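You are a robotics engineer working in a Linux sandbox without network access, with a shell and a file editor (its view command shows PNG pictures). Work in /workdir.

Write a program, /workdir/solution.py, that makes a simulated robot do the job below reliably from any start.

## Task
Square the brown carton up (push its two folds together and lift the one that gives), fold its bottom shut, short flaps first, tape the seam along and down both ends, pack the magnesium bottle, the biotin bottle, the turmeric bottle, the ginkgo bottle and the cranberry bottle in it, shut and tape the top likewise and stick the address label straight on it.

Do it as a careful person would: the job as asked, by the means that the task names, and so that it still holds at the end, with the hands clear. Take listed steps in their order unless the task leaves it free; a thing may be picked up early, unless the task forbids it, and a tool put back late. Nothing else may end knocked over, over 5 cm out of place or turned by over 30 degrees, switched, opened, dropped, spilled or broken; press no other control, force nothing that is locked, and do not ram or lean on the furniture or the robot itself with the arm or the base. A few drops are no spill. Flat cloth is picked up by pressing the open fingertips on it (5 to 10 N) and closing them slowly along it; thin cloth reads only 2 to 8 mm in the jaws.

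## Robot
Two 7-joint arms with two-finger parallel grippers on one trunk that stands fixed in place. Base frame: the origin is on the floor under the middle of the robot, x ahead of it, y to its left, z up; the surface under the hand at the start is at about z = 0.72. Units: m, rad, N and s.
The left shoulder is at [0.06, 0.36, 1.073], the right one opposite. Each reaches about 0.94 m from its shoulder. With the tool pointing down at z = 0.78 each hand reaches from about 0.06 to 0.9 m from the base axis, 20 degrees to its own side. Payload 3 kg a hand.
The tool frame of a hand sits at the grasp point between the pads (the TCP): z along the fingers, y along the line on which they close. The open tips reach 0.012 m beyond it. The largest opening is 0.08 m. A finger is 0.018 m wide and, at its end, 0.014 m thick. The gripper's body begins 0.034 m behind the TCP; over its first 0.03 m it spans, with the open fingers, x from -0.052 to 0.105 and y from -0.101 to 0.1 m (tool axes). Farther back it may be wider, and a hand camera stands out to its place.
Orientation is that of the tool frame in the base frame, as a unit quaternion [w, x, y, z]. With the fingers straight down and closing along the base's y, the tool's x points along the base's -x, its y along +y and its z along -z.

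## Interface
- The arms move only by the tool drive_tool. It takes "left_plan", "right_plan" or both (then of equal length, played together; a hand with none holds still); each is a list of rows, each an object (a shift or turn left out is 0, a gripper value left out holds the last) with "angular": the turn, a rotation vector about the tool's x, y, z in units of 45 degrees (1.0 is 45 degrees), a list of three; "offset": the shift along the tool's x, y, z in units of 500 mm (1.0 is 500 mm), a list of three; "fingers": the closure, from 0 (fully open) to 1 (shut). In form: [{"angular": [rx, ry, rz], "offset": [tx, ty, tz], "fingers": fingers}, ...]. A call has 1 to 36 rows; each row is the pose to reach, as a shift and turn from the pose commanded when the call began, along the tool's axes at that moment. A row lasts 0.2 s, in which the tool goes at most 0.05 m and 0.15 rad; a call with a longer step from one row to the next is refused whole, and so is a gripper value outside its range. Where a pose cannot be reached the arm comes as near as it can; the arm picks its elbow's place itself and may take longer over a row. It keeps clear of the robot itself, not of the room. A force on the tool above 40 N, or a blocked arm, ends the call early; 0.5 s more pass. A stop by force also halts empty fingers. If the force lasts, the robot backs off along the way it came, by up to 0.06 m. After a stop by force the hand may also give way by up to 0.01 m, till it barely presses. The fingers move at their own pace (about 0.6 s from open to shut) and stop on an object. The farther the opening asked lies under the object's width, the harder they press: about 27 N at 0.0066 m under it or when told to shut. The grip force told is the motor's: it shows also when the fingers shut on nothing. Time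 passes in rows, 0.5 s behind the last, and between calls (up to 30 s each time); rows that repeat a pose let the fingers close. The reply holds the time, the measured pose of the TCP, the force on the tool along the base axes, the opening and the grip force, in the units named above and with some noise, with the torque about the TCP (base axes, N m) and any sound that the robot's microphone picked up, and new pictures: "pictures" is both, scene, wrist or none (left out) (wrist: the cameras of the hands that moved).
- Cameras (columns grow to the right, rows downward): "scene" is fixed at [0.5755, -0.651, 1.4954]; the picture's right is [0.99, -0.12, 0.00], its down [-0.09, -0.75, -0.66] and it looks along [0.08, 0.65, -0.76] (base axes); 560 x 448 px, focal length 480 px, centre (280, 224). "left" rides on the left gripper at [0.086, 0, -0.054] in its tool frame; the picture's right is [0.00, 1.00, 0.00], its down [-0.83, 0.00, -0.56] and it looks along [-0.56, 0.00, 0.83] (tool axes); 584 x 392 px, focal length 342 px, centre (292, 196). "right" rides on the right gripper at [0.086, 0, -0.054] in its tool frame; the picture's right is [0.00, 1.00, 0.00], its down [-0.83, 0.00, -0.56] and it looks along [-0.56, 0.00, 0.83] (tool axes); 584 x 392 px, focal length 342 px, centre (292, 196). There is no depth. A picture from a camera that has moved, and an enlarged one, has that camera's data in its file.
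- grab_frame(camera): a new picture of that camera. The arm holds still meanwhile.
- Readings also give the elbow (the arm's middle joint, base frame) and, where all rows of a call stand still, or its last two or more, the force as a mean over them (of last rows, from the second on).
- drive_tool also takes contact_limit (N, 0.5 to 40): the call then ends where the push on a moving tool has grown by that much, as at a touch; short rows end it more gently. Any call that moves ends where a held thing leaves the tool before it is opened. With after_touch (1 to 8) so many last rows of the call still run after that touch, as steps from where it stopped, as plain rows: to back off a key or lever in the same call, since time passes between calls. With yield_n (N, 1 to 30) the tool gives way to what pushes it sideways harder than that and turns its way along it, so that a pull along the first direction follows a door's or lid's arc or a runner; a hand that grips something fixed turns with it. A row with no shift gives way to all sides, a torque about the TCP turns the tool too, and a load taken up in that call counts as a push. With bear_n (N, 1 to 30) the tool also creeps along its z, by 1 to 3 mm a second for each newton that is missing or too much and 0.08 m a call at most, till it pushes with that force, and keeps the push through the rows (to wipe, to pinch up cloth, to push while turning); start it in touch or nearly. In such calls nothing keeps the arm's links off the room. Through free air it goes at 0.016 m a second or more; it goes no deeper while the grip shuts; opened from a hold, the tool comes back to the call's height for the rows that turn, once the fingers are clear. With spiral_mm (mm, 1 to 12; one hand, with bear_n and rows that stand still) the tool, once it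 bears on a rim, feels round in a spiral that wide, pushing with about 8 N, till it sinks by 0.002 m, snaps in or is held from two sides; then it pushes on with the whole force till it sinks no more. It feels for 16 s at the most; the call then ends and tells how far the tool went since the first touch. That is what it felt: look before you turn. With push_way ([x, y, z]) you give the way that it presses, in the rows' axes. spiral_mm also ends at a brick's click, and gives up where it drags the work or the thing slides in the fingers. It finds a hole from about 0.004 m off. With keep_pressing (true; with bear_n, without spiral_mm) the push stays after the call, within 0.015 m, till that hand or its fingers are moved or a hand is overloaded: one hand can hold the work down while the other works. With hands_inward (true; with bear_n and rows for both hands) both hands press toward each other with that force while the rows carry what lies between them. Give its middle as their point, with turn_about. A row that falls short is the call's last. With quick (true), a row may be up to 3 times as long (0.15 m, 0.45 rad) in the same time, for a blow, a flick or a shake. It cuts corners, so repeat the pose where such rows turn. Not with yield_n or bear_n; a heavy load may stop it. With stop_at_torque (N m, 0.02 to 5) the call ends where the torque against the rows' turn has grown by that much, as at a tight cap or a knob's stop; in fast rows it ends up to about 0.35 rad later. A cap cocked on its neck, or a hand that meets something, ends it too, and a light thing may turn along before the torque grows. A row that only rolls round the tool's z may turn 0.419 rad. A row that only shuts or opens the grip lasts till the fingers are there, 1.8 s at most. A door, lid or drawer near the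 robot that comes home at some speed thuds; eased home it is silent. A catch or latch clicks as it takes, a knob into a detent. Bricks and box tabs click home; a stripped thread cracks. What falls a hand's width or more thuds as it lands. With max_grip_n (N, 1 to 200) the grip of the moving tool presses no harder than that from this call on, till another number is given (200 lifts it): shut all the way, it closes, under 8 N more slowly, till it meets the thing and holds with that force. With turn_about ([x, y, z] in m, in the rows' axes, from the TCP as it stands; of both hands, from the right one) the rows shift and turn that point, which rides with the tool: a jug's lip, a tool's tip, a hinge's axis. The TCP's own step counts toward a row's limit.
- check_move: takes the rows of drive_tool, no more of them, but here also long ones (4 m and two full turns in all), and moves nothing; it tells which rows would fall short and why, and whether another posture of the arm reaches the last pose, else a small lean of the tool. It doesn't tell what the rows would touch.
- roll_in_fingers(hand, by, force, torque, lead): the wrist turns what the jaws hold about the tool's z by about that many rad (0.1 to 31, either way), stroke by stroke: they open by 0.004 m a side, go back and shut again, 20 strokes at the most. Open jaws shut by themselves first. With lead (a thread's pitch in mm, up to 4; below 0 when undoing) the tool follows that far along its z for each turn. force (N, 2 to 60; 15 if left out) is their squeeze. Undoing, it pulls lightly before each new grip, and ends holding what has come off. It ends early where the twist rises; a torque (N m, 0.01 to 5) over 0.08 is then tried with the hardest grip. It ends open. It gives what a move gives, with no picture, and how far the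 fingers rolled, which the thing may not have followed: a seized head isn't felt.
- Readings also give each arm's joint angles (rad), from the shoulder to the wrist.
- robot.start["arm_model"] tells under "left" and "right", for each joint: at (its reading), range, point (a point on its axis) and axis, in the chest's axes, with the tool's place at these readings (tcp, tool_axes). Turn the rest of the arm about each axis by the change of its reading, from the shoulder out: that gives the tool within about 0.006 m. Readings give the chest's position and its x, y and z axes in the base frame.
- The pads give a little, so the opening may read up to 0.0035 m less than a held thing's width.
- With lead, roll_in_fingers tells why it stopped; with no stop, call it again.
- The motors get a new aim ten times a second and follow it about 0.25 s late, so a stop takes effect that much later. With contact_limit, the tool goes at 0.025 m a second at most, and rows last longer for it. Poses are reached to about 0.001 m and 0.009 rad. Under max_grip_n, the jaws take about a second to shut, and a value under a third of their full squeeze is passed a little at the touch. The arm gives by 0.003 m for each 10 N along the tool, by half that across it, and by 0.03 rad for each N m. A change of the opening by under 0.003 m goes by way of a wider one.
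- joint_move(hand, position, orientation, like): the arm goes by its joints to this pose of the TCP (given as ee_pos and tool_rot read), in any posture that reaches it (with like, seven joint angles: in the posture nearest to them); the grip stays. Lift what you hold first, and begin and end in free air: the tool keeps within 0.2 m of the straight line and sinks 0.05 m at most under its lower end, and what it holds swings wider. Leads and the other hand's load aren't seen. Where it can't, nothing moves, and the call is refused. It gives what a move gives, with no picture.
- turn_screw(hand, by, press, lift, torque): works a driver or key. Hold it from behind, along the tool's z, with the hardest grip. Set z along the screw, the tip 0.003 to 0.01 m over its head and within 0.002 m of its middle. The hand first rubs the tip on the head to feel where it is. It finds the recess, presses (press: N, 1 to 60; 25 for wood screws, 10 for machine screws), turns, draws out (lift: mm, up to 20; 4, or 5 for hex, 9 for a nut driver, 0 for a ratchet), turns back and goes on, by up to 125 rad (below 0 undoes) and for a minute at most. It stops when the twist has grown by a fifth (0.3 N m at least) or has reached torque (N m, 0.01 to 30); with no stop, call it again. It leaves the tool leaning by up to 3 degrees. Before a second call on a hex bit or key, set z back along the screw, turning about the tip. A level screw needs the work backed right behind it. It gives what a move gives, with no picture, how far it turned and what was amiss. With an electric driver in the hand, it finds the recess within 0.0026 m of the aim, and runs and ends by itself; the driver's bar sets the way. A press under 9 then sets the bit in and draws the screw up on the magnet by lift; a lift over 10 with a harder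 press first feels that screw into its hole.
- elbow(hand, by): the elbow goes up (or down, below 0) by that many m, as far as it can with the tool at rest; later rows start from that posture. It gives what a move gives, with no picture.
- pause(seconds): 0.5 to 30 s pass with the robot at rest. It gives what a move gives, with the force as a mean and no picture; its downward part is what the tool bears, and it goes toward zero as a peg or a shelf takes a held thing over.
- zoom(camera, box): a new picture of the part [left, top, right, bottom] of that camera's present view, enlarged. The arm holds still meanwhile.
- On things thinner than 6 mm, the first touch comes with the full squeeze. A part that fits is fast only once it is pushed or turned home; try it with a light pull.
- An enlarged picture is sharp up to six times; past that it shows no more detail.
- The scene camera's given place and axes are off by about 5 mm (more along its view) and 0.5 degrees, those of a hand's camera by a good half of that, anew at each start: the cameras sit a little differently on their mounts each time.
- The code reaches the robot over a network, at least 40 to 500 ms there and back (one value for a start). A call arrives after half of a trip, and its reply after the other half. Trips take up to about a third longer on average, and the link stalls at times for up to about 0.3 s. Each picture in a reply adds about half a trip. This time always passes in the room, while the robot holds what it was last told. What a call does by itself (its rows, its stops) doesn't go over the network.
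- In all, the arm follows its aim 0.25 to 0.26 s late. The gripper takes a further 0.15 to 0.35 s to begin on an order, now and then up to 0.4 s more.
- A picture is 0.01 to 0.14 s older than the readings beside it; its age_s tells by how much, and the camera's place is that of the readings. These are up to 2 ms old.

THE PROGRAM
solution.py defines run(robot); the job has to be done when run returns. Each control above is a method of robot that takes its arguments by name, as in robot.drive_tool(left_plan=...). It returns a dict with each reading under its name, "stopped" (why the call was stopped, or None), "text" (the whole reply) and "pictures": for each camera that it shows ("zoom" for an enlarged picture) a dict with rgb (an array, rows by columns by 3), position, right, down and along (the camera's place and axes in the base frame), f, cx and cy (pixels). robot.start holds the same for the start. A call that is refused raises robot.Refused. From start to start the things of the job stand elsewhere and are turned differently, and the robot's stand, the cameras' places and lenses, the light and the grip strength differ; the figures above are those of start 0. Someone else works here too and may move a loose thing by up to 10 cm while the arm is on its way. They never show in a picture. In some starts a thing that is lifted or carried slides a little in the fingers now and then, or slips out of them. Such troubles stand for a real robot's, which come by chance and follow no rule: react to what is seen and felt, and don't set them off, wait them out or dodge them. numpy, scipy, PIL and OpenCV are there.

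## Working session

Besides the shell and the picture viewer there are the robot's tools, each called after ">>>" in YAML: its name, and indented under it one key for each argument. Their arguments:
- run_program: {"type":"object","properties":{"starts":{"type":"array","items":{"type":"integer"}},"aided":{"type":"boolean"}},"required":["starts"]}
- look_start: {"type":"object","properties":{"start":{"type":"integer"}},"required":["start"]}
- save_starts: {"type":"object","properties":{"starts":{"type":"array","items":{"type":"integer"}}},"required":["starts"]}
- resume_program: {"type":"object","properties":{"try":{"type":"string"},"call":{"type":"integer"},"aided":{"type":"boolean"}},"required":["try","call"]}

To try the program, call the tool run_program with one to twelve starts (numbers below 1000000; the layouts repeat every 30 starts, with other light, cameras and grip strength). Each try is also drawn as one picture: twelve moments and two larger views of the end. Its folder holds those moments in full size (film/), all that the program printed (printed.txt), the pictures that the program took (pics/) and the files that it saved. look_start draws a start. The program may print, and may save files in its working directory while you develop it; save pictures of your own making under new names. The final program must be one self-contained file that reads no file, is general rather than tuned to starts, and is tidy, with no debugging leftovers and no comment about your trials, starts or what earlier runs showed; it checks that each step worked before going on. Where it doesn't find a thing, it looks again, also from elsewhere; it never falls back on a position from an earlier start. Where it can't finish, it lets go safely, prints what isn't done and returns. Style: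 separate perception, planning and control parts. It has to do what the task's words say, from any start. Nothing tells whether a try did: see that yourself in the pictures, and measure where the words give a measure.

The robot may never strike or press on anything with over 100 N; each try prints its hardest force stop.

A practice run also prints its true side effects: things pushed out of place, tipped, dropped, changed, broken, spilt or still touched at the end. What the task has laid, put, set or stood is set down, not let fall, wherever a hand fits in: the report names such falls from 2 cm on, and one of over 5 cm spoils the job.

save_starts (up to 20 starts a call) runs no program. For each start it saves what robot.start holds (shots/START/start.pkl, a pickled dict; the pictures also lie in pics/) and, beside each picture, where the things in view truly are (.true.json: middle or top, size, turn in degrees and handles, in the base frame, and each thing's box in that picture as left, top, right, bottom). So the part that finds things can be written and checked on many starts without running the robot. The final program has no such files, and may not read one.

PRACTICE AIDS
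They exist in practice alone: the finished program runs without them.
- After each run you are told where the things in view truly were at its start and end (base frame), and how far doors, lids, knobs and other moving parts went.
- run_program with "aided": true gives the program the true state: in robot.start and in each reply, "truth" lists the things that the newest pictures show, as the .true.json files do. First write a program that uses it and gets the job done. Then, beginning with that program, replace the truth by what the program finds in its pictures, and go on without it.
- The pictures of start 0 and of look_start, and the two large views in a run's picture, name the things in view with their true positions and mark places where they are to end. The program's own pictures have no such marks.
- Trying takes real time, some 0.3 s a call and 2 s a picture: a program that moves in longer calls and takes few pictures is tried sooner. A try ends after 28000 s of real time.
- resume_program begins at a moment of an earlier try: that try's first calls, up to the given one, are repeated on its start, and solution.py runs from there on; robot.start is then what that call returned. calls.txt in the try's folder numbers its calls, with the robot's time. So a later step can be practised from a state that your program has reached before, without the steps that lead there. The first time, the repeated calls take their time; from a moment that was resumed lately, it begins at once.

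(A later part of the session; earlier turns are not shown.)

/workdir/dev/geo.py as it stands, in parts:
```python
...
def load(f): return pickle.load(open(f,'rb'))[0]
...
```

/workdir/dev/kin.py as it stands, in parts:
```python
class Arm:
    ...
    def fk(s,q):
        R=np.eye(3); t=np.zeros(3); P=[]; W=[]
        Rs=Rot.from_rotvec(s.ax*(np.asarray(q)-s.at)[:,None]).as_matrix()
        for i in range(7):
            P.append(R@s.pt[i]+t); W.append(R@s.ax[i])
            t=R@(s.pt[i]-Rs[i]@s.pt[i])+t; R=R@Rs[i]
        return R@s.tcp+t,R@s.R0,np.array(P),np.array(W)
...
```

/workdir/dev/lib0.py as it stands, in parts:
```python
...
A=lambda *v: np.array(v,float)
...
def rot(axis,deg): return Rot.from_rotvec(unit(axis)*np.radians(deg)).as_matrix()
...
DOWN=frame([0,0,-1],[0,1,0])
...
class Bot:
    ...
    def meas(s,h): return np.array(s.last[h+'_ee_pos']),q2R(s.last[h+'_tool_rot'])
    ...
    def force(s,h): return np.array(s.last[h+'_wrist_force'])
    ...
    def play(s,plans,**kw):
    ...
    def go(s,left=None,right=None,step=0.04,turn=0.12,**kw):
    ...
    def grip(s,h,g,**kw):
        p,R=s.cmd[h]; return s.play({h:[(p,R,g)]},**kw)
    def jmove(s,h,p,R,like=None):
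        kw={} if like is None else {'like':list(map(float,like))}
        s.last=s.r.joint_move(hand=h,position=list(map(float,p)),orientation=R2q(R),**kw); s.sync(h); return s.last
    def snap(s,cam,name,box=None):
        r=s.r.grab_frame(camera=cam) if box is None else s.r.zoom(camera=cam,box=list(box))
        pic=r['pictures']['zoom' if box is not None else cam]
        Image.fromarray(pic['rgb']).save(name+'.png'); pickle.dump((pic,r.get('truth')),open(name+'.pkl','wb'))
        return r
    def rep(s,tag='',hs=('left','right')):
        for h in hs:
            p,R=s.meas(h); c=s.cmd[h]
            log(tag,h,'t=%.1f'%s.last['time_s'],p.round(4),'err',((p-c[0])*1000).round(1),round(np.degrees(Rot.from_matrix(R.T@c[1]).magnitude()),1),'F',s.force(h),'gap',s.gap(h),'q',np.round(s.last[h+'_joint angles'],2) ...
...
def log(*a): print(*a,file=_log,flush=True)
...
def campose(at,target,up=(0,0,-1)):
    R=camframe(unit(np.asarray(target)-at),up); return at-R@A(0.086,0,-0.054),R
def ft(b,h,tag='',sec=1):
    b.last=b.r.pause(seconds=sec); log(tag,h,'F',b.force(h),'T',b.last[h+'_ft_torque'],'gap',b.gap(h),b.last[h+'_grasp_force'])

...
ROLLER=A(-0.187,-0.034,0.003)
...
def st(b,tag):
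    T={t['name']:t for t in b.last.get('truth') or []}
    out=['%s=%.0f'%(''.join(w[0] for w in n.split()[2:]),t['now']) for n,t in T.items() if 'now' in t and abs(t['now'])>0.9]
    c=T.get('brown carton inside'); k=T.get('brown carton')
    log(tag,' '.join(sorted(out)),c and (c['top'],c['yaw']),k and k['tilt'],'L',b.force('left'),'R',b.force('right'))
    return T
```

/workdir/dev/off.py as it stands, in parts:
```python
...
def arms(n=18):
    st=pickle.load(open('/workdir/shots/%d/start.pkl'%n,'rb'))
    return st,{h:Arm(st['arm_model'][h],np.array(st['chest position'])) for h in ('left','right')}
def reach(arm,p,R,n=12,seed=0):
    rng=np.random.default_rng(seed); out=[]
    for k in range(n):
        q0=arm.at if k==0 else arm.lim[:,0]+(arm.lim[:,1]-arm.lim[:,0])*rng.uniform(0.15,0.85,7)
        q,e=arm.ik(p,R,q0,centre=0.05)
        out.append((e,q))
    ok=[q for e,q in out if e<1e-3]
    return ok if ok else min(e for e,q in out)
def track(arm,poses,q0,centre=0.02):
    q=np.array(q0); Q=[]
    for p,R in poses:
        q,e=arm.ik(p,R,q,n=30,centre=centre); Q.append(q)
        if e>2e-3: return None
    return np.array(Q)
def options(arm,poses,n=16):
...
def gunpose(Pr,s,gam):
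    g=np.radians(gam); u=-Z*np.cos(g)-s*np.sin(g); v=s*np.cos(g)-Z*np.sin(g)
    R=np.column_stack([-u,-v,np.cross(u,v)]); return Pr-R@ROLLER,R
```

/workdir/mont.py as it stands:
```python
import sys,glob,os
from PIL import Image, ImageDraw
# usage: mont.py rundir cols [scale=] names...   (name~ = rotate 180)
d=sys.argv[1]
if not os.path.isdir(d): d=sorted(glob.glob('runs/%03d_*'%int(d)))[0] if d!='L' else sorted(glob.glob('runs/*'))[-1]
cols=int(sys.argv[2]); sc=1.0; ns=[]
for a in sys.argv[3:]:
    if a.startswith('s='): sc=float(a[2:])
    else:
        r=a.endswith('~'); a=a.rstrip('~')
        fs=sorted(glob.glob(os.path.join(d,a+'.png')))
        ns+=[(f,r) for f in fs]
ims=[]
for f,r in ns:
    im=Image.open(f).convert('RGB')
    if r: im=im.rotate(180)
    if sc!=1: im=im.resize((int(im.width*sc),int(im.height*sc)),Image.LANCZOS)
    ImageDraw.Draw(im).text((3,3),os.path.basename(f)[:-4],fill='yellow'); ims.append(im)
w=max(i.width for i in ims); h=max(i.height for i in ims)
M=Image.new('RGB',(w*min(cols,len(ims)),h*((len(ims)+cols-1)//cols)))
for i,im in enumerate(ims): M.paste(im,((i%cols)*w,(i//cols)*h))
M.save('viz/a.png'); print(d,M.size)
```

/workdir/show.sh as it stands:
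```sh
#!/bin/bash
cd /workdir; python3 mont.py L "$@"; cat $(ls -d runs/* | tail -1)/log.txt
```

```bash
cd /workdir; python3 mont.py 10 2 g1 g1z g2z g3; python3 -c "
import json,glob
for t in json.load(open(glob.glob('shots/18/pics/*scene*true*')[0]))['things']: print(t)
"; cat runs/011_start18/log.txt; cat runs/011_start18/solution.py | sed -n '/^def run/,$p' | tail -40
```

```text
runs/010_start18 (1168, 784)
{'name': 'brown carton', 'centre': [0.735, -0.06, 0.722], 'size': [0.21, 0.111, 0.004], 'yaw': -90.0, 'tilt': 0, 'foot_top_z': [0.72, 0.723]}
{'name': 'magnesium bottle', 'centre': [0.625, 0.125, 0.764], 'size': [0.048, 0.048, 0.088], 'yaw': -80.0, 'tilt': 0, 'foot_top_z': [0.72, 0.808], 'box': [169, 179, 192, 219]}
{'name': 'brown carton inside', 'top': [0.685, -0.06, 0.798], 'size': [0.198, 0.138], 'yaw': -90.0}
{'name': 'biotin bottle', 'centre': [0.655, 0.21, 0.758], 'size': [0.042, 0.042, 0.076], 'yaw': -105.0, 'tilt': 0, 'foot_top_z': [0.72, 0.796], 'box': [168, 151, 191, 186]}
{'name': 'turmeric bottle', 'centre': [0.715, 0.125, 0.763], 'size': [0.048, 0.048, 0.086], 'yaw': -65.0, 'tilt': 0, 'foot_top_z': [0.72, 0.806], 'box': [206, 166, 232, 207]}
{'name': 'ginkgo bottle', 'centre': [0.755, 0.21, 0.761], 'size': [0.045, 0.045, 0.082], 'yaw': -90.0, 'tilt': 0, 'foot_top_z': [0.72, 0.802], 'box': [211, 134, 234, 172]}
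{'name': 'cranberry bottle', 'centre': [0.805, 0.125, 0.762], 'size': [0.045, 0.045, 0.084], 'yaw': -98.0, 'tilt': 0, 'foot_top_z': [0.72, 0.804], 'box': [247, 153, 269, 193]}
{'name': 'address label', 'centre': [0.93, 0.165, 0.795], 'size': [0.076, 0.114, 0.0], 'yaw': -90.0, 'tilt': 0, 'foot_top_z': [0.794, 0.796], 'box': [273, 113, 335, 152]}
{'name': 'brown carton back bottom flap', 'centre': [0.641, -0.21, 0.731], 'handles': [[0.611, -0.244, 0.731]], 'moves': 'turns', 'axis': [0.0, -1.0, 0.0], 'pivot': [0.679, -0.21, 0.731], 'now': 0.0, 'shut_open': [90.0, 0.0], 'box': [208, 291, 290, 408]}
{'name': 'brown carton front bottom flap', 'centre': [0.641, -0.06, 0.722], 'handles': [[0.611, -0.026, 0.722]], 'moves': 'turns', 'axis': [0.0, 1.0, 0.0], 'pivot': [0.679, -0.06, 0.722], 'now': 0.0, 'shut_open': [90.0, 0.0], 'box': [188, 255, 245, 333]}
{'name': 'brown carton left bottom flap', 'centre': [0.645, -0.03, 0.728], 'handles': [[0.615, -0.054, 0.729]], 'moves': 'turns', 'axis': [0.0, -1.0, 0.03], 'pivot': [0.683, -0.03, 0.728], 'now': 0.0, 'shut_open': [90.0, 0.0], 'box': [189, 231, 246, 303]}
{'name': 'brown carton back wall', 'centre': [0.735, -0.21, 0.731], 'moves': 'turns', 'axis': [-1.0, 0.0, 0.0], 'pivot': [0.735, -0.315, 0.729], 'now': 178.0, 'shut_open': [90.0, 0.0], 'box': [244, 268, 350, 391]}
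{'name': 'brown carton right wall', 'centre': [0.735, -0.24, 0.724], 'moves': 'turns', 'axis': [-1.0, 0.0, 0.0], 'pivot': [0.735, -0.165, 0.723], 'now': 2.0, 'shut_open': [90.0, 0.0], 'box': [294, 366, 347, 391]}
{'name': 'brown carton left wall', 'centre': [0.735, -0.03, 0.728], 'moves': 'turns', 'axis': [-1.0, 0.0, 0.0], 'pivot': [0.735, -0.105, 0.729], 'now': 2.0, 'shut_open': [90.0, 0.0], 'box': [219, 213, 296, 288]}
{'name': 'display hook', 'centre': [0.721, 0.363, 0.755], 'size': [0.02, 0.07, 0.025], 'yaw': -90.0, 'tilt': 1, 'foot_top_z': [0.742, 0.768], 'box': [172, 104, 202, 120]}
{'name': 'stand post', 'centre': [0.815, 0.375, 0.809], 'size': [0.014, 0.014, 0.158], 'yaw': -90.0, 'tilt': 0, 'foot_top_z': [0.73, 0.888], 'box': [213, 53, 226, 105]}
TEXT ["stopped in row 8 (left hand): the force on the tool changed by as much as was asked; the commanded pose now lies on the row's line"]
j right t=22.2 [ 0.7855 -0.2031  0.9937] err [0. 0. 0.] 0.0 F [-0.9 -0.1 -4.1] gap 0.0218 q [-0.5   1.01  0.66  1.33  1.06  1.34  0.65]
free right F [ 0.4  0.2 -4.2] T [0.06, 0.16, -0.02] gap 0.0218 45.1
TEXT ["stopped in row 7 (right hand): the force on the tool changed by as much as was asked; the commanded pose now lies on the row's lin"]
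touch right F [ 0.7  0.8 -4.2] T [0.07, 0.17, 0.0] gap 0.0218 44.4
roller [ 0.81943308 -0.20276668  0.73269735]
press right F [0.3 0.6 3. ] T [-0.21, 0.06, 0.0] gap 0.0218 45.0
 btf=0 bw=178 fbf=0 ftf=0 lbf=0 ltf=0 lw=2 ([0.736, -0.06, 0.723], -90.0, 1)
{'name': 'red tape gun', 'centre': [0.817, -0.218, 0.889], 'size': [0.307, 0.125, 0.058], 'yaw': -47.0, 'tilt': 71, 'foot_top_z': [0.723, 1.055], 'handles': [[0.771, -0.185, 0.965]]}
roll0.01 right F [ 0.1 -0.3  2.4] T [-0.27, -0.09, 0.02] gap 0.0218 45.3
roll0.03 right F [0.8 0.4 1.6] T [-0.27, -0.08, 0.02] gap 0.0218 44.6
roll0.08 right F [ 1.4 -1.1  3.3] T [-0.31, -0.14, 0.02] gap 0.0218 45.9
 bbf=0 bw=178 fbf=0 ftf=0 lbf=0 ltf=0 lw=2 ([0.736, -0.06, 0.723], -90.0, 1)
dict_keys(['brown carton', 'magnesium bottle', 'brown carton inside', 'biotin bottle', 'turmeric bottle', 'ginkgo bottle', 'cranberry bottle', 'address label', 'brown carton left wall', 'red tape gun', 'brown carton left bottom flap', 'brown carton left top flap', 'brown carton front bottom flap', 'brown carton front top flap', 'brown carton back wall', 'brown carton back bottom flap'])
lift right F [-0.1  1.1 -4.7] T [0.09, 0.21, 0.0] gap 0.0218 45.4
phi0 right F [ 0.7 -1.3 -3.4] T [0.06, 0.08, 0.04] gap 0.0218 44.4
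phi-15 right F [-0.6 -0.5 -4.5] T [0.08, 0.02, 0.01] gap 0.0218 45.1
phi-30 right F [-0.5  0.7 -3.4] T [0.09, -0.09, -0.01] gap 0.0218 44.8
SHORT right [-14.1  -0.   12.1]
TEXT ['right hand out of reach, approached as far as the arm can: row 5 (row 5: the arm is stretched; short by 0.009 m and 0.035 rad)']
phi-45 right F [ 0.3  0.3 -5. ] T [0.08, -0.11, 0.0] gap 0.0218 44.5
pull right F [ 0.2  0.2 -4.4] T [0.05, -0.11, -0.01] gap 0.0218 45.0
pull right F [-0.2  0.4 -3.5] T [0.06, -0.14, 0.01] gap 0.0218 45.2
 btf=0 bw=178 fbf=0 ftf=0 lbf=0 ltf=0 lw=2 ([0.737, -0.061, 0.722], -91.0, 0)
dict_keys(['brown carton', 'magnesium bottle', 'brown carton inside', 'biotin bottle', 'turmeric bottle', 'ginkgo bottle', 'cranberry bottle', 'address label', 'brown carton left wall', 'red tape gun', 'brown carton left bottom flap', 'brown carton left top flap', 'brown carton front bottom flap', 'brown carton front top flap', 'brown carton back wall', 'brown carton back top flap'])
def run(robot):
    b=Bot(robot)
    # roller centre in tool frame
    rt=A(-0.194,-0.034,0.003)
    def gunR(phi): return rot(Y,-phi)@framex(Y,Z)
    def pose(c,phi): R=gunR(phi); return c-R@rt,R
    y=-0.2
    b.go(left=(A(0.735,0.0,0.77),rot(Z,90)@rot(Z,180)@DOWN,0.08))
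    b.go(left=(A(0.735,0.0,0.72),),contact_limit=4,step=0.005)
    b.go(left=(b.cmd['left'][0]-A(0,0,0.002),))
    b.jmove('right',*pose(A(0.82,y,0.80),20)); b.rep('j',['right']); ft(b,'right','free')
    b.go(right=pose(A(0.82,y,0.76),20))
    b.go(right=pose(A(0.82,y,0.72),20),contact_limit=4,step=0.005); ft(b,'right','touch')
    p,R=b.cmd['right']; c=p+R@rt; log('roller',c)
    b.go(right=pose(c-A(0,0,0.002),20)); ft(b,'right','press')
    T=tr(b.snap('scene','t0')); log(T.get('red tape gun'))
    for d in (0.01,0.03,0.08):
        b.go(right=pose(c-A(d,0,0.002),20),step=0.01); ft(b,'right','roll%.2f'%d)
    T=tr(b.snap('scene','t1')); log(T.keys())
    b.go(right=pose(c-A(0.12,0,-0.02),20),step=0.01); ft(b,'right','lift')
    b.snap('scene','t2')
    for phi in (0,-15,-30,-45):
        b.go(right=pose(c-A(0.125,0,-0.025),phi),step=0.01); ft(b,'right','phi%d'%phi)
    b.go(right=pose(c-A(0.15,0,-0.03),-45),step=0.01); ft(b,'right','pull')
    b.go(right=pose(c-A(0.2,0,-0.08),-45),step=0.01); ft(b,'right','pull')
    T=tr(b.snap('scene','t3')); log(T.keys())
```

View /workdir/viz/a.png

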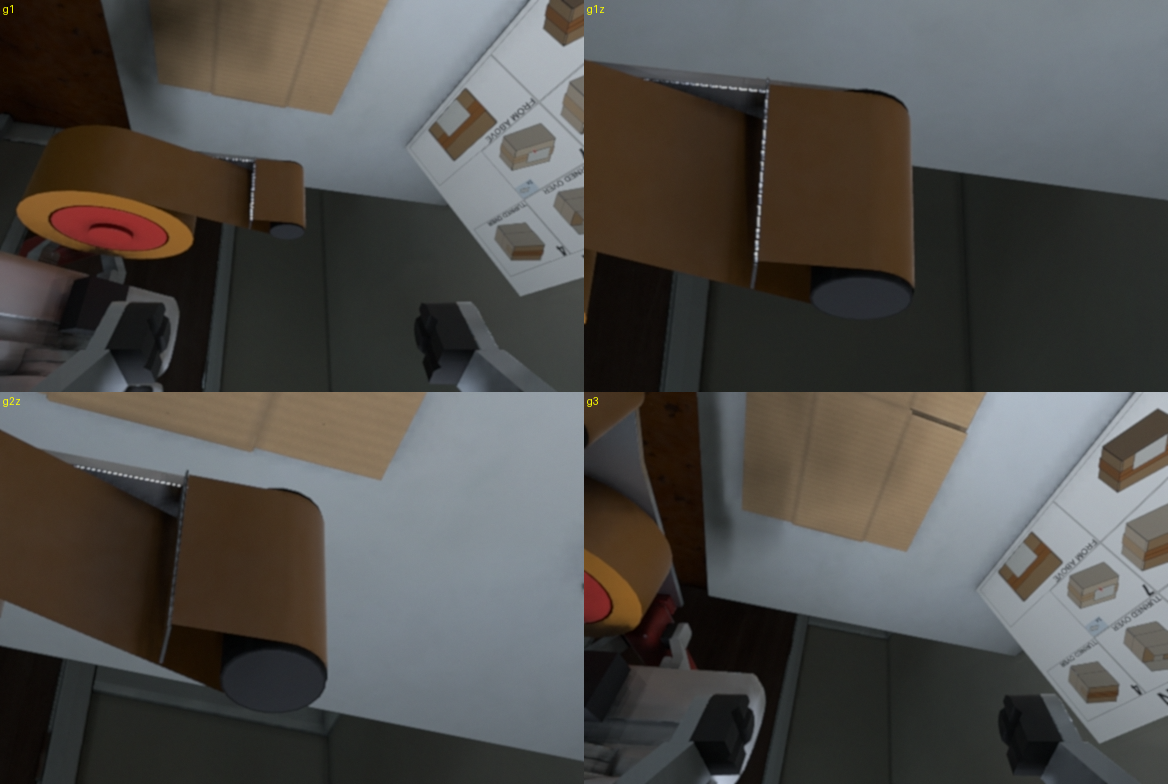

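```bash
cd /workdir; cat > /tmp/t.py <<'E'
exec(open('/workdir/dev/off.py').read())
st_,ar=arms(18); a=ar['right']
for gam in (-80,-70,-60,-45,-30):
    print(gam, gunpose(A(0.79,-0.123,0.86),-X,gam)[0]); options(a,[gunpose(A(0.79,-0.123,0.86),-X,gam),gunpose(A(0.775,-0.123,0.92),-X,gam)],n=5)
# path from pickup
Rg=rot(Z,10)@DOWN; g=A(0.779,-0.428,0.749)+rot(Z,10)@A(-0.045,-0.017,0.003)
def interp(ws,n=10):
    out=[]
    for (p0,R0),(p1,R1) in zip(ws[:-1],ws[1:]):
        rv=Rot.from_matrix(R0.T@R1).as_rotvec()
        out+=[(p0+(p1-p0)*k,R0@Rot.from_rotvec(rv*k).as_matrix()) for k in np.linspace(0,1,n)]
    return out
ws=[(A(0.545,-0.25,1.06),DOWN),(g+0.1*Z,Rg),(g,Rg),(A(0.7,-0.42,1.08),Rg),(A(0.72,-0.35,1.12),rot(Z,-90)@DOWN),(A(0.78,-0.2,1.15),gunpose(Z,-X,0)[1]),gunpose(A(0.8,-0.123,0.95),-X,-45),gunpose(A(0.8,-0.123,0.86),-X,-45)]
Q=track(a,interp(ws),a.at); print(None if Q is None else Q[9::10])
E
python3 /tmp/t.py
```

```text
-80 [ 0.98  -0.126  0.859]
  first pose short 0.143
-70 [ 0.977 -0.126  0.892]
  first pose short 0.128
-60 [ 0.969 -0.126  0.924]
  first pose short 0.164
-45 [ 0.946 -0.126  0.968]
  first pose short 0.099
-30 [ 0.913 -0.126  1.005]
  first pose short 0.043
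None
```

```bash
cd /workdir; cat > /tmp/t.py <<'E'
exec(open('/workdir/dev/off.py').read())
st_,ar=arms(18); a=ar['right']
print(st_['chest position'],a.fk(np.array([-0.11,0.85,0.23,1.29,1.45,1.44,0.93]))[:2])
for y in (-0.123,-0.2,-0.05):
  for z in (0.86,0.79):
    for gam in (-30,-20,-10,0,10):
        ok=reach(a,*gunpose(A(0.78,y,z),-X,gam),n=4)
        print(y,z,gam, gunpose(A(0.78,y,z),-X,gam)[0], ok[0].round(2) if isinstance(ok,list) else round(ok,3))
E
python3 /tmp/t.py; python3 - <<'E'
import pickle,numpy as np
for n in range(30):
    s=pickle.load(open('/workdir/shots/%d/start.pkl'%n,'rb')); print(n,s['chest position'],np.round(s['chest axes'][0],3) if 'chest axes' in s else '', s['right_elbow'],s['right_ee_pos'])
E
```

```text
[0.0, -0.0001, 1.073] (array([ 0.795, -0.128,  1.045]), array([[-0.089,  0.996,  0.004],
       [-0.   , -0.005,  1.   ],
       [ 0.996,  0.089,  0.001]]))
-0.123 0.86 -30 [ 0.903 -0.126  1.005] 0.039
-0.123 0.86 -20 [ 0.876 -0.126  1.024] 0.013
-0.123 0.86 -10 [ 0.846 -0.126  1.038] [-0.08  1.11  0.26  0.87  1.37  1.45  1.36]
-0.123 0.86 0 [ 0.814 -0.126  1.047] [-0.1   0.93  0.24  1.16  1.42  1.44  1.08]
-0.123 0.86 10 [ 0.781 -0.126  1.05 ] [-0.11  0.79  0.23  1.37  1.46  1.44  0.82]
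-0.123 0.79 -30 [ 0.903 -0.126  0.935] 0.053
-0.123 0.79 -20 [ 0.876 -0.126  0.954] 0.02
-0.123 0.79 -10 [ 0.846 -0.126  0.968] [-0.07  1.25  0.27  0.79  1.35  1.45  1.3 ]
-0.123 0.79 0 [ 0.814 -0.126  0.977] [-0.1   1.05  0.25  1.12  1.4   1.43  1.  ]
-0.123 0.79 10 [ 0.781 -0.126  0.98 ] [-0.12  0.91  0.25  1.34  1.43  1.43  0.74]
-0.2 0.86 -30 [ 0.903 -0.203  1.005] 0.041
-0.2 0.86 -20 [ 0.876 -0.203  1.024] 0.014
-0.2 0.86 -10 [ 0.846 -0.203  1.038] [-0.17  1.12  0.22  0.85  1.36  1.56  1.36]
-0.2 0.86 0 [ 0.814 -0.203  1.047] [-0.18  0.93  0.19  1.15  1.41  1.56  1.08]
-0.2 0.86 10 [ 0.781 -0.203  1.05 ] [-0.19  0.79  0.16  1.36  1.44  1.57  0.82]
-0.2 0.79 -30 [ 0.903 -0.203  0.935] 0.048
-0.2 0.79 -20 [ 0.876 -0.203  0.954] 0.023
-0.2 0.79 -10 [ 0.846 -0.203  0.968] [-0.17  1.25  0.23  0.77  1.33  1.56  1.31]
-0.2 0.79 0 [ 0.814 -0.203  0.977] [-0.19  1.05  0.2   1.11  1.38  1.55  1.01]
-0.2 0.79 10 [ 0.781 -0.203  0.98 ] [-0.2   0.91  0.18  1.33  1.4   1.55  0.74]
-0.05 0.86 -30 [ 0.903 -0.053  1.005] 0.04
-0.05 0.86 -20 [ 0.876 -0.053  1.024] 0.02
-0.05 0.86 -10 [ 0.846 -0.053  1.038] [0.02 1.17 0.3  0.78 1.36 1.34 1.39]
-0.05 0.86 0 [ 0.814 -0.053  1.047] [-0.02  0.96  0.29  1.1   1.43  1.33  1.09]
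-0.05 0.86 10 [ 0.781 -0.053  1.05 ] [-0.04  0.83  0.29  1.32  1.48  1.32  0.83]
-0.05 0.79 -30 [ 0.903 -0.053  0.935] 0.053
-0.05 0.79 -20 [ 0.876 -0.053  0.954] 0.023
-0.05 0.79 -10 [ 0.846 -0.053  0.968] [0.03 1.32 0.31 0.68 1.33 1.35 1.34]
-0.05 0.79 0 [ 0.814 -0.053  0.977] [-0.02  1.09  0.3   1.06  1.41  1.32  1.02]
-0.05 0.79 10 [ 0.781 -0.053  0.98 ] [-0.05  0.95  0.31  1.29  1.45  1.31  0.75]
0 [0.0, 0.0, 1.0729] [1. 0. 0.] [0.0958, -0.3471, 1.3975] [0.545, -0.2544, 1.0614]
1 [0.0, 0.0, 1.0729] [1. 0. 0.] [0.1355, -0.3415, 1.3919] [0.591, -0.2247, 1.097]
2 [-0.0, -0.0, 1.0731] [1. 0. 0.] [0.0513, -0.3509, 1.4004] [0.4655, -0.2435, 0.996]
3 [0.0001, -0.0001, 1.073] [1. 0. 0.] [0.1386, -0.3446, 1.3901] [0.5695, -0.2472, 1.0088]
4 [0.0, 0.0001, 1.0731] [1. 0. 0.] [0.1294, -0.3421, 1.3918] [0.5487, -0.2229, 1.0007]
5 [-0.0001, 0.0001, 1.0731] [1. 0. 0.] [0.0871, -0.3415, 1.3984] [0.5078, -0.1656, 1.0559]
6 [0.0002, 0.0001, 1.0731] [1. 0. 0.] [0.1143, -0.338, 1.3934] [0.5389, -0.1665, 1.0545]
7 [-0.0002, 0.0001, 1.073] [1. 0. 0.] [0.1463, -0.3216, 1.3876] [0.5721, -0.1409, 1.0645]
8 [0.0, -0.0, 1.0732] [1. 0. 0.] [0.1497, -0.3435, 1.3868] [0.6163, -0.2702, 1.0991]
9 [-0.0, 0.0002, 1.0729] [1. 0. 0.] [0.0645, -0.3482, 1.3971] [0.505, -0.2078, 1.0657]
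10 [0.0, 0.0, 1.0731] [1. 0. 0.] [0.2028, -0.3372, 1.3658] [0.6422, -0.2536, 1.0068]
11 [0.0001, 0.0, 1.0729] [1. 0. 0.] [0.0766, -0.344, 1.3953] [0.4893, -0.1873, 1.0172]
12 [0.0003, 0.0, 1.0731] [1. 0. 0.] [0.1773, -0.328, 1.3738] [0.6359, -0.208, 1.0842]
13 [-0.0, 0.0001, 1.0729] [1. 0. 0.] [0.1135, -0.3434, 1.3936] [0.5538, -0.2479, 1.0351]
14 [-0.0001, 0.0, 1.0728] [1. 0. 0.] [0.1381, -0.3406, 1.3873] [0.5704, -0.2422, 1.012]
15 [0.0, 0.0, 1.073] [1. 0. 0.] [0.1697, -0.3317, 1.3796] [0.6012, -0.2071, 1.017]
16 [-0.0, -0.0001, 1.073] [1. 0. 0.] [0.0528, -0.3462, 1.4006] [0.4703, -0.2059, 1.021]
17 [-0.0001, 0.0001, 1.0729] [1. 0. 0.] [0.1107, -0.3405, 1.3939] [0.54, -0.2201, 1.0235]
18 [0.0, -0.0001, 1.073] [1. 0. 0.] [0.1476, -0.3259, 1.3855] [0.5504, -0.1647, 0.9915]
19 [-0.0, 0.0, 1.0729] [1. 0. 0.] [0.171, -0.3436, 1.3801] [0.6257, -0.2793, 1.0455]
20 [-0.0001, -0.0001, 1.073] [1. 0. 0.] [0.1, -0.3402, 1.3993] [0.5263, -0.1764, 1.0562]
21 [0.0001, 0.0001, 1.0732] [1. 0. 0.] [0.1725, -0.3356, 1.3792] [0.6191, -0.2123, 1.0537]
22 [0.0002, 0.0001, 1.073] [1. 0. 0.] [0.0908, -0.3394, 1.4] [0.5125, -0.1331, 1.1015]
23 [0.0001, 0.0001, 1.073] [1. 0. 0.] [0.1648, -0.3484, 1.3833] [0.6325, -0.2768, 1.0994]
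24 [0.0, -0.0001, 1.0729] [1. 0. 0.] [0.1206, -0.3317, 1.392] [0.5528, -0.1467, 1.0953]
25 [-0.0002, -0.0002, 1.073] [1. 0. 0.] [0.0941, -0.3408, 1.3967] [0.507, -0.1751, 1.0192]
26 [-0.0, -0.0002, 1.0732] [1. 0. 0.] [0.204, -0.3246, 1.3629] [0.655, -0.1851, 1.0729]
27 [-0.0, -0.0, 1.0729] [1. 0. 0.] [0.2068, -0.3363, 1.3641] [0.6542, -0.2425, 1.0154]
28 [-0.0001, -0.0001, 1.0731] [1. 0. 0.] [0.1128, -0.3424, 1.3932] [0.5646, -0.2311, 1.0804]
29 [0.0001, -0.0001, 1.073] [1. 0. 0.] [0.1292, -0.3439, 1.391] [0.585, -0.2429, 1.0878]
```

```bash
cd /workdir; cat > dev/e1.py <<'E'
def main(b):
    Rg=rot(Z,10)@DOWN; g=A(0.779,-0.428,0.749)+rot(Z,10)@A(-0.045,-0.017,0.003)
    b.go(right=[(g+A(0,0,0.15),Rg,0.05),(g+A(0,0,0.02),Rg,0.05)])
    b.go(right=(g,),step=0.01)
    b.grip('right',0.0)
    b.go(right=[(g+0.05*Z,),(A(0.68,-0.42,1.1),),(A(0.68,-0.35,1.14),rot(Z,-90)@DOWN),(A(0.76,-0.25,1.17),gunpose(Z,-X,0)[1])]); b.rep('up',['right'])
    y=-0.123
    b.go(right=[gunpose(A(0.79,y,0.97),-X,0),gunpose(A(0.79,y,0.86),-X,0)]); b.rep('pre',['right']); ft(b,'right','free')
    st(b,'pre'); b.snap('left','l0'); b.snap('scene','s0'); b.snap('right','r0')
    b.go(right=gunpose(A(0.765,y,0.86),-X,0),contact_limit=2.5,step=0.003); ft(b,'right','touch')
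    p,R=b.cmd['right']; log('roller',p+R@ROLLER); st(b,'touch')
    b.snap('left','l1'); b.snap('scene','s1')
E
cat dev/lib0.py dev/e1.py > solution.py
```

```text
(no output)
```

>>> resume_program:
  try: "runs/033_start18"
  call: 106
  aided: true

```text
start 18: the program ran to its end; ended at 237 s after 14 calls; force stops 0; side effects: order carton back bottom is still touched; order carton front bottom is still touched; order gun is still touched; picture: runs/034_start18/film.png
truly, at the start (base frame, m): brown carton middle [0.735, -0.06, 0.722], turned -90.0 degrees; magnesium bottle middle [0.625, 0.125, 0.764], turned -80.0 degrees; brown carton inside top [0.685, -0.06, 0.798], turned -90.0 degrees; biotin bottle middle [0.655, 0.21, 0.758], turned -105.0 degrees; turmeric bottle middle [0.715, 0.125, 0.763], turned -65.0 degrees; ginkgo bottle middle [0.755, 0.21, 0.761], turned -90.0 degrees; cranberry bottle middle [0.805, 0.125, 0.762], turned -98.0 degrees; address label middle [0.93, 0.165, 0.795], turned -90.0 degrees; brown carton back bottom flap middle [0.641, -0.21, 0.731], turned to 0.0 degrees (shut 90.0, open 0.0); brown carton front bottom flap middle [0.641, -0.06, 0.722], turned to 0.0 degrees (shut 90.0, open 0.0); brown carton left bottom flap middle [0.645, -0.03, 0.728], turned to 0.0 degrees (shut 90.0, open 0.0); brown carton back wall middle [0.735, -0.21, 0.731], turned to 178.0 degrees (shut 90.0, open 0.0); brown carton right wall middle [0.735, -0.24, 0.724], turned to 2.0 degrees (shut 90.0, open 0.0); brown carton left wall middle [0.735, -0.03, 0.728], turned to 2.0 degrees (shut 90.0, open 0.0); display hook middle [0.721, 0.363, 0.755], turned -90.0 degrees; stand post middle [0.815, 0.375, 0.809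], turned -90.0 degrees
truly, at the end (base frame, m): brown carton middle [0.654, -0.047, 0.851], turned -179.0 degrees; magnesium bottle middle [0.625, 0.125, 0.764], turned -80.0 degrees; brown carton inside top [0.655, -0.124, 0.901], turned -179.0 degrees; biotin bottle middle [0.655, 0.21, 0.758], turned -105.0 degrees; turmeric bottle middle [0.715, 0.125, 0.763], turned -65.0 degrees; ginkgo bottle middle [0.755, 0.21, 0.761], turned -90.0 degrees; cranberry bottle middle [0.805, 0.125, 0.762], turned -98.0 degrees; address label middle [0.93, 0.165, 0.795], turned -90.0 degrees; brown carton front bottom flap middle [0.655, -0.085, 0.912], turned to 83.1 degrees (shut 90.0, open 0.0); brown carton back bottom flap middle [0.649, -0.163, 0.911], turned to 83.9 degrees (shut 90.0, open 0.0); brown carton right bottom flap middle [0.583, -0.126, 0.903], turned to 89.5 degrees (shut 90.0, open 0.0); red tape gun middle [0.822, -0.12, 1.005], turned 24.0 degrees; brown carton left bottom flap middle [0.721, -0.122, 0.904], turned to 89.5 degrees (shut 90.0, open 0.0); brown carton back wall middle [0.65, -0.201, 0.851], turned to 92.5 degrees (shut 90.0, open 0.0); brown carton right wall middle [0.545, -0.125, 0.851], turned to 87.5 degrees (shut 90.0, open 0.0); brown carton left wall middle [0.759, -0.123, 0.851], turned to 87.5 degrees (shut 90.0, open 0.0)
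truly, parts that move: brown carton back bottom flap turns from 90 (shut) to 0 (open) degrees: 0 at the start, 0 to 90.3 on the way, 83.9 at the end; brown carton front bottom flap turns from 90 (shut) to 0 (open) degrees: 0 at the start, -1.3 to 90 on the way, 83.1 at the end; brown carton left bottom flap turns from 90 (shut) to 0 (open) degrees: 0 at the start, 0 to 95.1 on the way, 89.5 at the end; brown carton back wall turns from 90 (shut) to 0 (open) degrees: 178 at the start, 92 to 178 on the way, 92.5 at the end; brown carton right wall turns from 90 (shut) to 0 (open) degrees: 2 at the start, 2 to 88 on the way, 87.5 at the end; brown carton left wall turns from 90 (shut) to 0 (open) degrees: 2 at the start, 2 to 88 on the way, 87.5 at the end; brown carton right bottom flap turns from 90 (shut) to 0 (open) degrees: 88.1 at the start, 88.1 to 94.8 on the way, 89.5 at the end; brown carton left top flap turns from 90 (shut) to 0 (open) degrees: 0 at the start, 0 to 0 on the way, 0 at the end
```

```bash
cd /workdir; ./show.sh 3 s=0.9 l0 s0 r0 l1 s1
```

```text
runs/034_start18 (1575, 806)
up right t=225.5 [ 0.7621 -0.2498  1.1701] err [2.1 0.2 0.1] 0.4 F [-0.9 -0.8 -4.7] gap 0.0219 q [-0.61  0.68  0.66  1.41  1.18  1.48  1.18]
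pre right t=227.8 [ 0.8243 -0.1252  1.0477] err [0.3 0.8 0.7] 0.3 F [-0.6  0.3 -3.9] gap 0.0219 q [-0.29  1.05  0.62  1.08  1.11  1.3   1.15]
free right F [-0.1  0.  -3.6] T [-0.03, 0.09, 0.01] gap 0.0219 44.9
pre bbf=90 bw=92 fbf=90 lbf=90 lw=88 rbf=90 rw=88 ([0.655, -0.124, 0.901], -179.0) 90 L [-0.6  0.9 13.4] R [-0.1  0.  -3.6]
TEXT ["stopped in row 9 (right hand): the force on the tool changed by as much as was asked; the commanded pose now lies on the row's lin"]
touch right F [ 1.3  0.6 -4.7] T [-0.04, -0.26, -0.02] gap 0.0219 45.0
roller [ 0.77255531 -0.12229423  0.86052938]
touch bbf=84 fbf=83 lbf=90 rbf=90 rw=88 ([0.655, -0.124, 0.901], -179.0) 90 L [0. 1. 8.] R [ 1.3  0.6 -4.7]
```

View /workdir/viz/a.png

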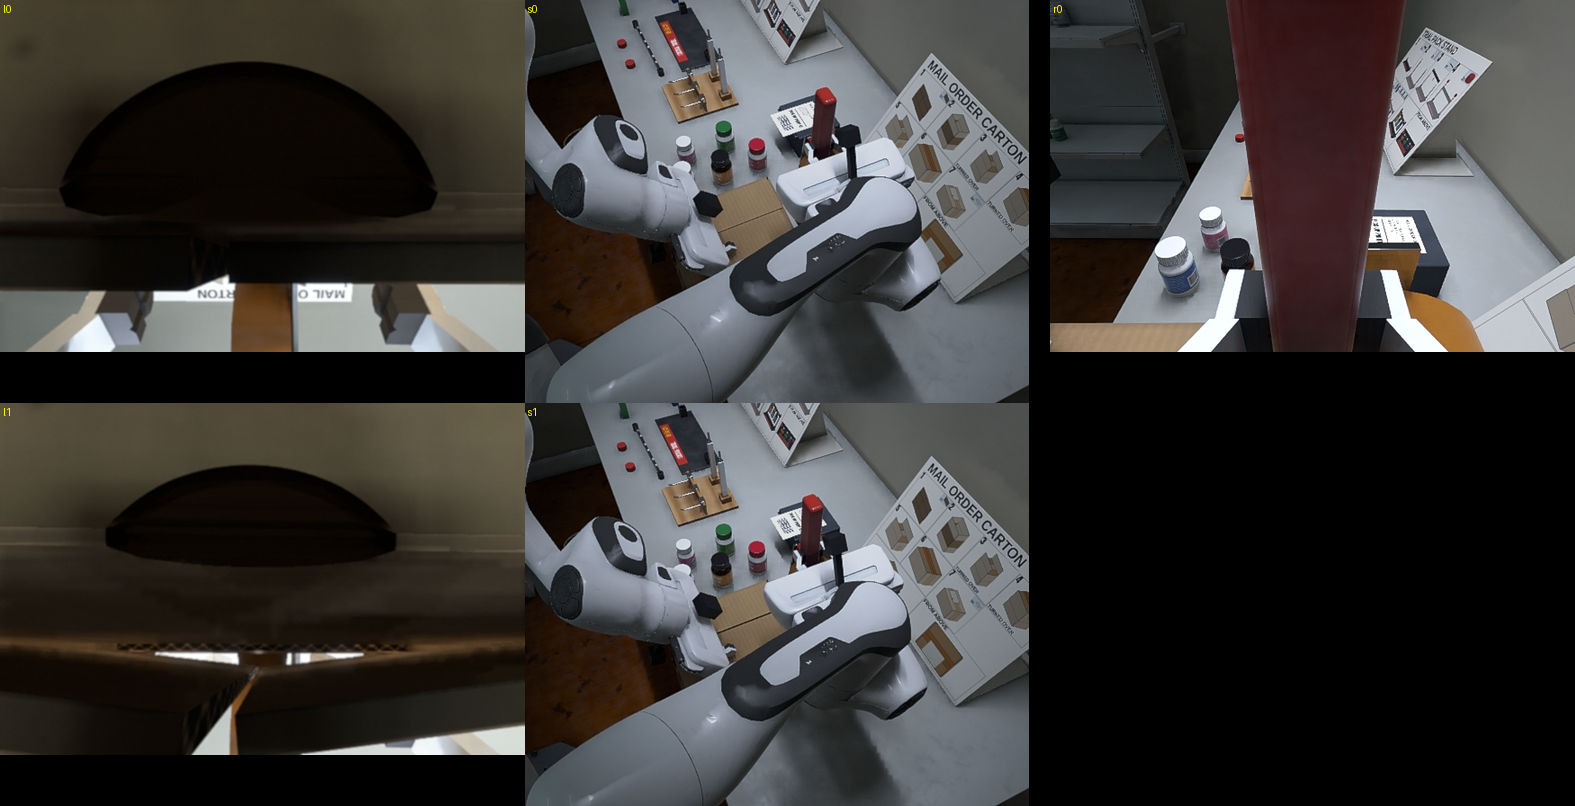

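```bash
cd /workdir; tail -4 runs/034_start18/calls.txt; cat > dev/e1.py <<'E'
def main(b):
    p,R=b.cmd['left']
    b.play({'left':[(p,R,None)]*5},bear_n=14,push_way=list(R.T@-Z),keep_pressing=True); st(b,'hold')
    y=-0.123
    def say(tag):
        p,R=b.meas('right'); log(tag,'roller',(p+R@ROLLER).round(4),'F',b.force('right'),'T',b.last['right_ft_torque'],'L',b.force('left'))
    b.go(right=gunpose(A(0.769,y,0.86),-X,0),step=0.003); say('press')
    for z in (0.87,0.88,0.89,0.90,0.9095):
        b.go(right=gunpose(A(0.769,y,z),-X,0),step=0.005); say('up')
    C=A(0.760,y,0.9085)
    for a in (20,45,70,90):
        b.go(right=gunpose(C+0.009*A(np.cos(np.radians(a)),0,np.sin(np.radians(a))),-X,0),step=0.003); say('corner')
    for x in (0.75,0.73,0.71):
        b.go(right=gunpose(A(x,y,0.9175),-X,0),step=0.005); say('top')
    st(b,'top'); b.snap('scene','s0')
    b.go(left=(b.cmd['left'][0]+A(-0.03,0,0.06),)); st(b,'off')
    b.go(left=(A(0.55,0.15,1.1),))
    b.jmove('left',*campose(A(0.78,0.1,1.0),A(0.75,y,0.89)))
    b.snap('left','l1'); st(b,'look'); log([t['name'] for t in b.last['truth']])
    b.go(left=campose(A(0.86,0.08,0.95),A(0.76,y,0.88)))
    b.snap('left','l2')
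E
cat dev/lib0.py dev/e1.py > solution.py
```

```text
117 233.8 s drive_tool
118 235.6 s pause
119 235.8 s grab_frame
120 236.3 s grab_frame
```

>>> resume_program:
  try: "runs/034_start18"
  call: 118
  aided: true

```text
start 18: the program ran to its end; ended at 264 s after 20 calls; force stops 0; side effects: order gun is still touched; picture: runs/035_start18/film.png
truly, at the start (base frame, m): brown carton middle [0.735, -0.06, 0.722], turned -90.0 degrees; magnesium bottle middle [0.625, 0.125, 0.764], turned -80.0 degrees; brown carton inside top [0.685, -0.06, 0.798], turned -90.0 degrees; biotin bottle middle [0.655, 0.21, 0.758], turned -105.0 degrees; turmeric bottle middle [0.715, 0.125, 0.763], turned -65.0 degrees; ginkgo bottle middle [0.755, 0.21, 0.761], turned -90.0 degrees; cranberry bottle middle [0.805, 0.125, 0.762], turned -98.0 degrees; address label middle [0.93, 0.165, 0.795], turned -90.0 degrees; brown carton back bottom flap middle [0.641, -0.21, 0.731], turned to 0.0 degrees (shut 90.0, open 0.0); brown carton front bottom flap middle [0.641, -0.06, 0.722], turned to 0.0 degrees (shut 90.0, open 0.0); brown carton left bottom flap middle [0.645, -0.03, 0.728], turned to 0.0 degrees (shut 90.0, open 0.0); brown carton back wall middle [0.735, -0.21, 0.731], turned to 178.0 degrees (shut 90.0, open 0.0); brown carton right wall middle [0.735, -0.24, 0.724], turned to 2.0 degrees (shut 90.0, open 0.0); brown carton left wall middle [0.735, -0.03, 0.728], turned to 2.0 degrees (shut 90.0, open 0.0); display hook middle [0.721, 0.363, 0.755], turned -90.0 degrees; stand post middle [0.815, 0.375, 0.809], turned -90.0 degrees
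truly, at the end (base frame, m): brown carton middle [0.653, -0.046, 0.851], turned -179.0 degrees; magnesium bottle middle [0.625, 0.125, 0.764], turned -80.0 degrees; brown carton inside top [0.654, -0.123, 0.901], turned -179.0 degrees; biotin bottle middle [0.655, 0.21, 0.758], turned -105.0 degrees; turmeric bottle middle [0.715, 0.125, 0.763], turned -65.0 degrees; ginkgo bottle middle [0.755, 0.21, 0.761], turned -90.0 degrees; cranberry bottle middle [0.805, 0.125, 0.762], turned -98.0 degrees; address label middle [0.93, 0.165, 0.795], turned -90.0 degrees; red tape gun middle [0.762, -0.122, 1.064], turned 125.0 degrees; brown carton left bottom flap middle [0.72, -0.121, 0.903], turned to 89.7 degrees (shut 90.0, open 0.0); brown carton front bottom flap middle [0.654, -0.084, 0.908], turned to 88.9 degrees (shut 90.0, open 0.0); brown carton left wall middle [0.758, -0.122, 0.851], turned to 87.5 degrees (shut 90.0, open 0.0); brown carton back bottom flap middle [0.648, -0.162, 0.908], turned to 88.8 degrees (shut 90.0, open 0.0); brown carton right bottom flap middle [0.582, -0.125, 0.903], turned to 89.7 degrees (shut 90.0, open 0.0); brown carton left top flap middle [0.758, -0.122, 0.762], turned to 0.0 degrees (shut 90.0, open 0.0); brown carton front top flap middle [0.653, -0.047, 0.758], turned to 0.7 degrees (shut 90.0, open 0.0)
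truly, parts that move: brown carton back bottom flap turns from 90 (shut) to 0 (open) degrees: 0 at the start, 0 to 90 on the way, 88.8 at the end; brown carton front bottom flap turns from 90 (shut) to 0 (open) degrees: 0 at the start, 0 to 90 on the way, 88.9 at the end; brown carton left bottom flap turns from 90 (shut) to 0 (open) degrees: 0 at the start, 0 to 89.7 on the way, 89.7 at the end; brown carton back wall turns from 90 (shut) to 0 (open) degrees: 178 at the start, 92.5 to 178 on the way, 92.5 at the end; brown carton right wall turns from 90 (shut) to 0 (open) degrees: 2 at the start, 2 to 87.5 on the way, 87.5 at the end; brown carton left wall turns from 90 (shut) to 0 (open) degrees: 2 at the start, 2 to 87.5 on the way, 87.5 at the end; brown carton right bottom flap turns from 90 (shut) to 0 (open) degrees: 89.7 at the start, 89.5 to 89.7 on the way, 89.7 at the end; brown carton back top flap turns from 90 (shut) to 0 (open) degrees: 2.3 at the start, 2.3 to 2.3 on the way, 2.3 at the end
```

```bash
cd /workdir; ./show.sh 3 s=0.9 s0 l1 l2
```

```text
runs/035_start18 (1050, 403)
hold bbf=88 bw=92 fbf=88 lbf=90 lw=88 rbf=90 rw=88 ([0.655, -0.124, 0.901], -179.0) 90 L [-1.1  0.2 12.5] R [ 2.  -0.5 -4.8]
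TEXT ['heard: rip']
press roller [ 0.7718 -0.1224  0.8603] F [ 3.4  0.7 -3.5] T [-0.05, -0.63, -0.08] L [-2.5  1.9 13. ]
TEXT ['heard: rip']
up roller [ 0.7715 -0.1225  0.8703] F [ 3.4 -0.5 -4.7] T [-0.1, -0.62, -0.05] L [-2.5  1.5 13.5]
up roller [ 0.7717 -0.1227  0.8802] F [ 3.4 -0.5 -4.7] T [-0.04, -0.61, -0.07] L [-1.7  1.3 12.6]
TEXT ['heard: rip']
up roller [ 0.7718 -0.1228  0.8906] F [ 2.9  0.8 -4.2] T [-0.03, -0.59, -0.08] L [-0.7  0.2 11.6]
up roller [ 0.7717 -0.1232  0.9002] F [ 3.3 -0.4 -3.8] T [-0.03, -0.47, -0.05] L [-1.4  0.  12.8]
up roller [ 0.7666 -0.1224  0.9107] F [ 0.3  0.3 -4.2] T [-0.02, 0.08, -0.04] L [-2.3  1.9 12.9]
corner roller [ 0.7667 -0.1226  0.9121] F [ 0.1  0.4 -3.9] T [-0.04, 0.09, 0.0] L [-1.3 -0.1 12.7]
corner roller [ 0.7661 -0.1227  0.9156] F [ 0.   0.4 -3.4] T [-0.01, 0.07, 0.02] L [-1.3  0.8 13.7]
corner roller [ 0.7622 -0.1229  0.9176] F [ 0.1  0.3 -5.2] T [-0.03, 0.08, 0.01] L [-1.5  1.1 13.9]
corner roller [ 0.7589 -0.1228  0.9174] F [ 0.2  0.1 -4.7] T [-0.01, 0.11, -0.05] L [-0.7  1.  15.1]
top roller [ 0.7486 -0.1228  0.9181] F [ 0.   0.2 -3.8] T [0.0, 0.05, 0.0] L [-1.4  1.1 13.7]
top roller [ 0.7293 -0.1229  0.919 ] F [ 0.6  0.1 -3.4] T [-0.02, 0.1, -0.04] L [-1.2 -0.1 12.4]
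top roller [ 0.7096 -0.1236  0.9189] F [ 0.1 -0.3 -4.6] T [-0.03, 0.04, -0.01] L [-1.7  0.  13. ]
top bbf=90 bw=92 fbf=90 lbf=90 lw=88 rbf=90 rw=88 ([0.655, -0.124, 0.901], -179.0) 90 L [-1.7  0.  13. ] R [ 0.1 -0.3 -4.6]
TEXT ['heard: snap, rip']
off bbf=89 bw=92 fbf=89 lbf=90 lw=88 rbf=90 rw=88 ([0.654, -0.123, 0.901], -179.0) 90 L [0.2 0.3 0.8] R [-0.2  1.6 -3.6]
look bbf=89 bw=92 fbf=89 lbf=90 lw=88 rbf=90 ([0.654, -0.123, 0.901], -179.0) 90 L [-0.5  0.  -0.4] R [-0.5  0.4 -2.8]
['brown carton', 'magnesium bottle', 'brown carton inside', 'biotin bottle', 'turmeric bottle', 'ginkgo bottle', 'cranberry bottle', 'address label', 'red tape gun', 'brown carton left bottom flap', 'brown carton front bottom flap', 'brown carton left wall', 'brown carton back bottom flap', 'brown carton right bottom flap', 'brown carton left top flap', 'brown carton back wall']
SHORT left [-27.5   6.2  20.1]
left hand out of reach, approached as far as the arm can: row 2 (row 2: the arm is stretched; short by 0.012 m and 0.07 rad)
STOP
```

View /workdir/viz/a.png

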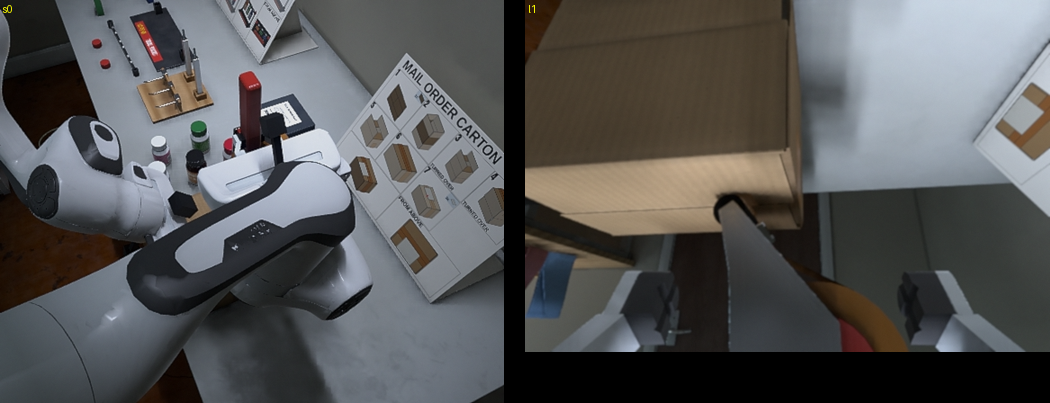

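```bash
cd /workdir; tail -8 runs/035_start18/calls.txt; cat > dev/e1.py <<'E'
def main(b):
    y=-0.123
    b.go(left=campose(A(0.80,0.06,0.98),A(0.75,y,0.89),up=(0,0,1)) if 0 else campose(A(0.80,0.08,0.99),A(0.75,y,0.89)))
    b.snap('left','l1',[192,130,392,264])
    b.go(right=(b.cmd['right'][0]+A(0,0,0.01),),step=0.005); st(b,'up')
    b.snap('left','l2',[192,130,392,264])
    b.go(right=(b.cmd['right'][0]+A(-0.01,0,0.03),),step=0.005); st(b,'up')
    b.snap('left','l3',[142,100,442,294])
    b.go(right=(b.cmd['right'][0]+A(-0.03,0,0.05),),step=0.005); st(b,'up')
    b.snap('left','l4')
E
cat dev/lib0.py dev/e1.py > solution.py
```

```text
131 251.6 s drive_tool
132 253.1 s drive_tool
133 253.4 s grab_frame
134 255.1 s drive_tool
135 257.5 s drive_tool
136 261.3 s joint_move
137 261.6 s grab_frame
138 263.4 s drive_tool
```

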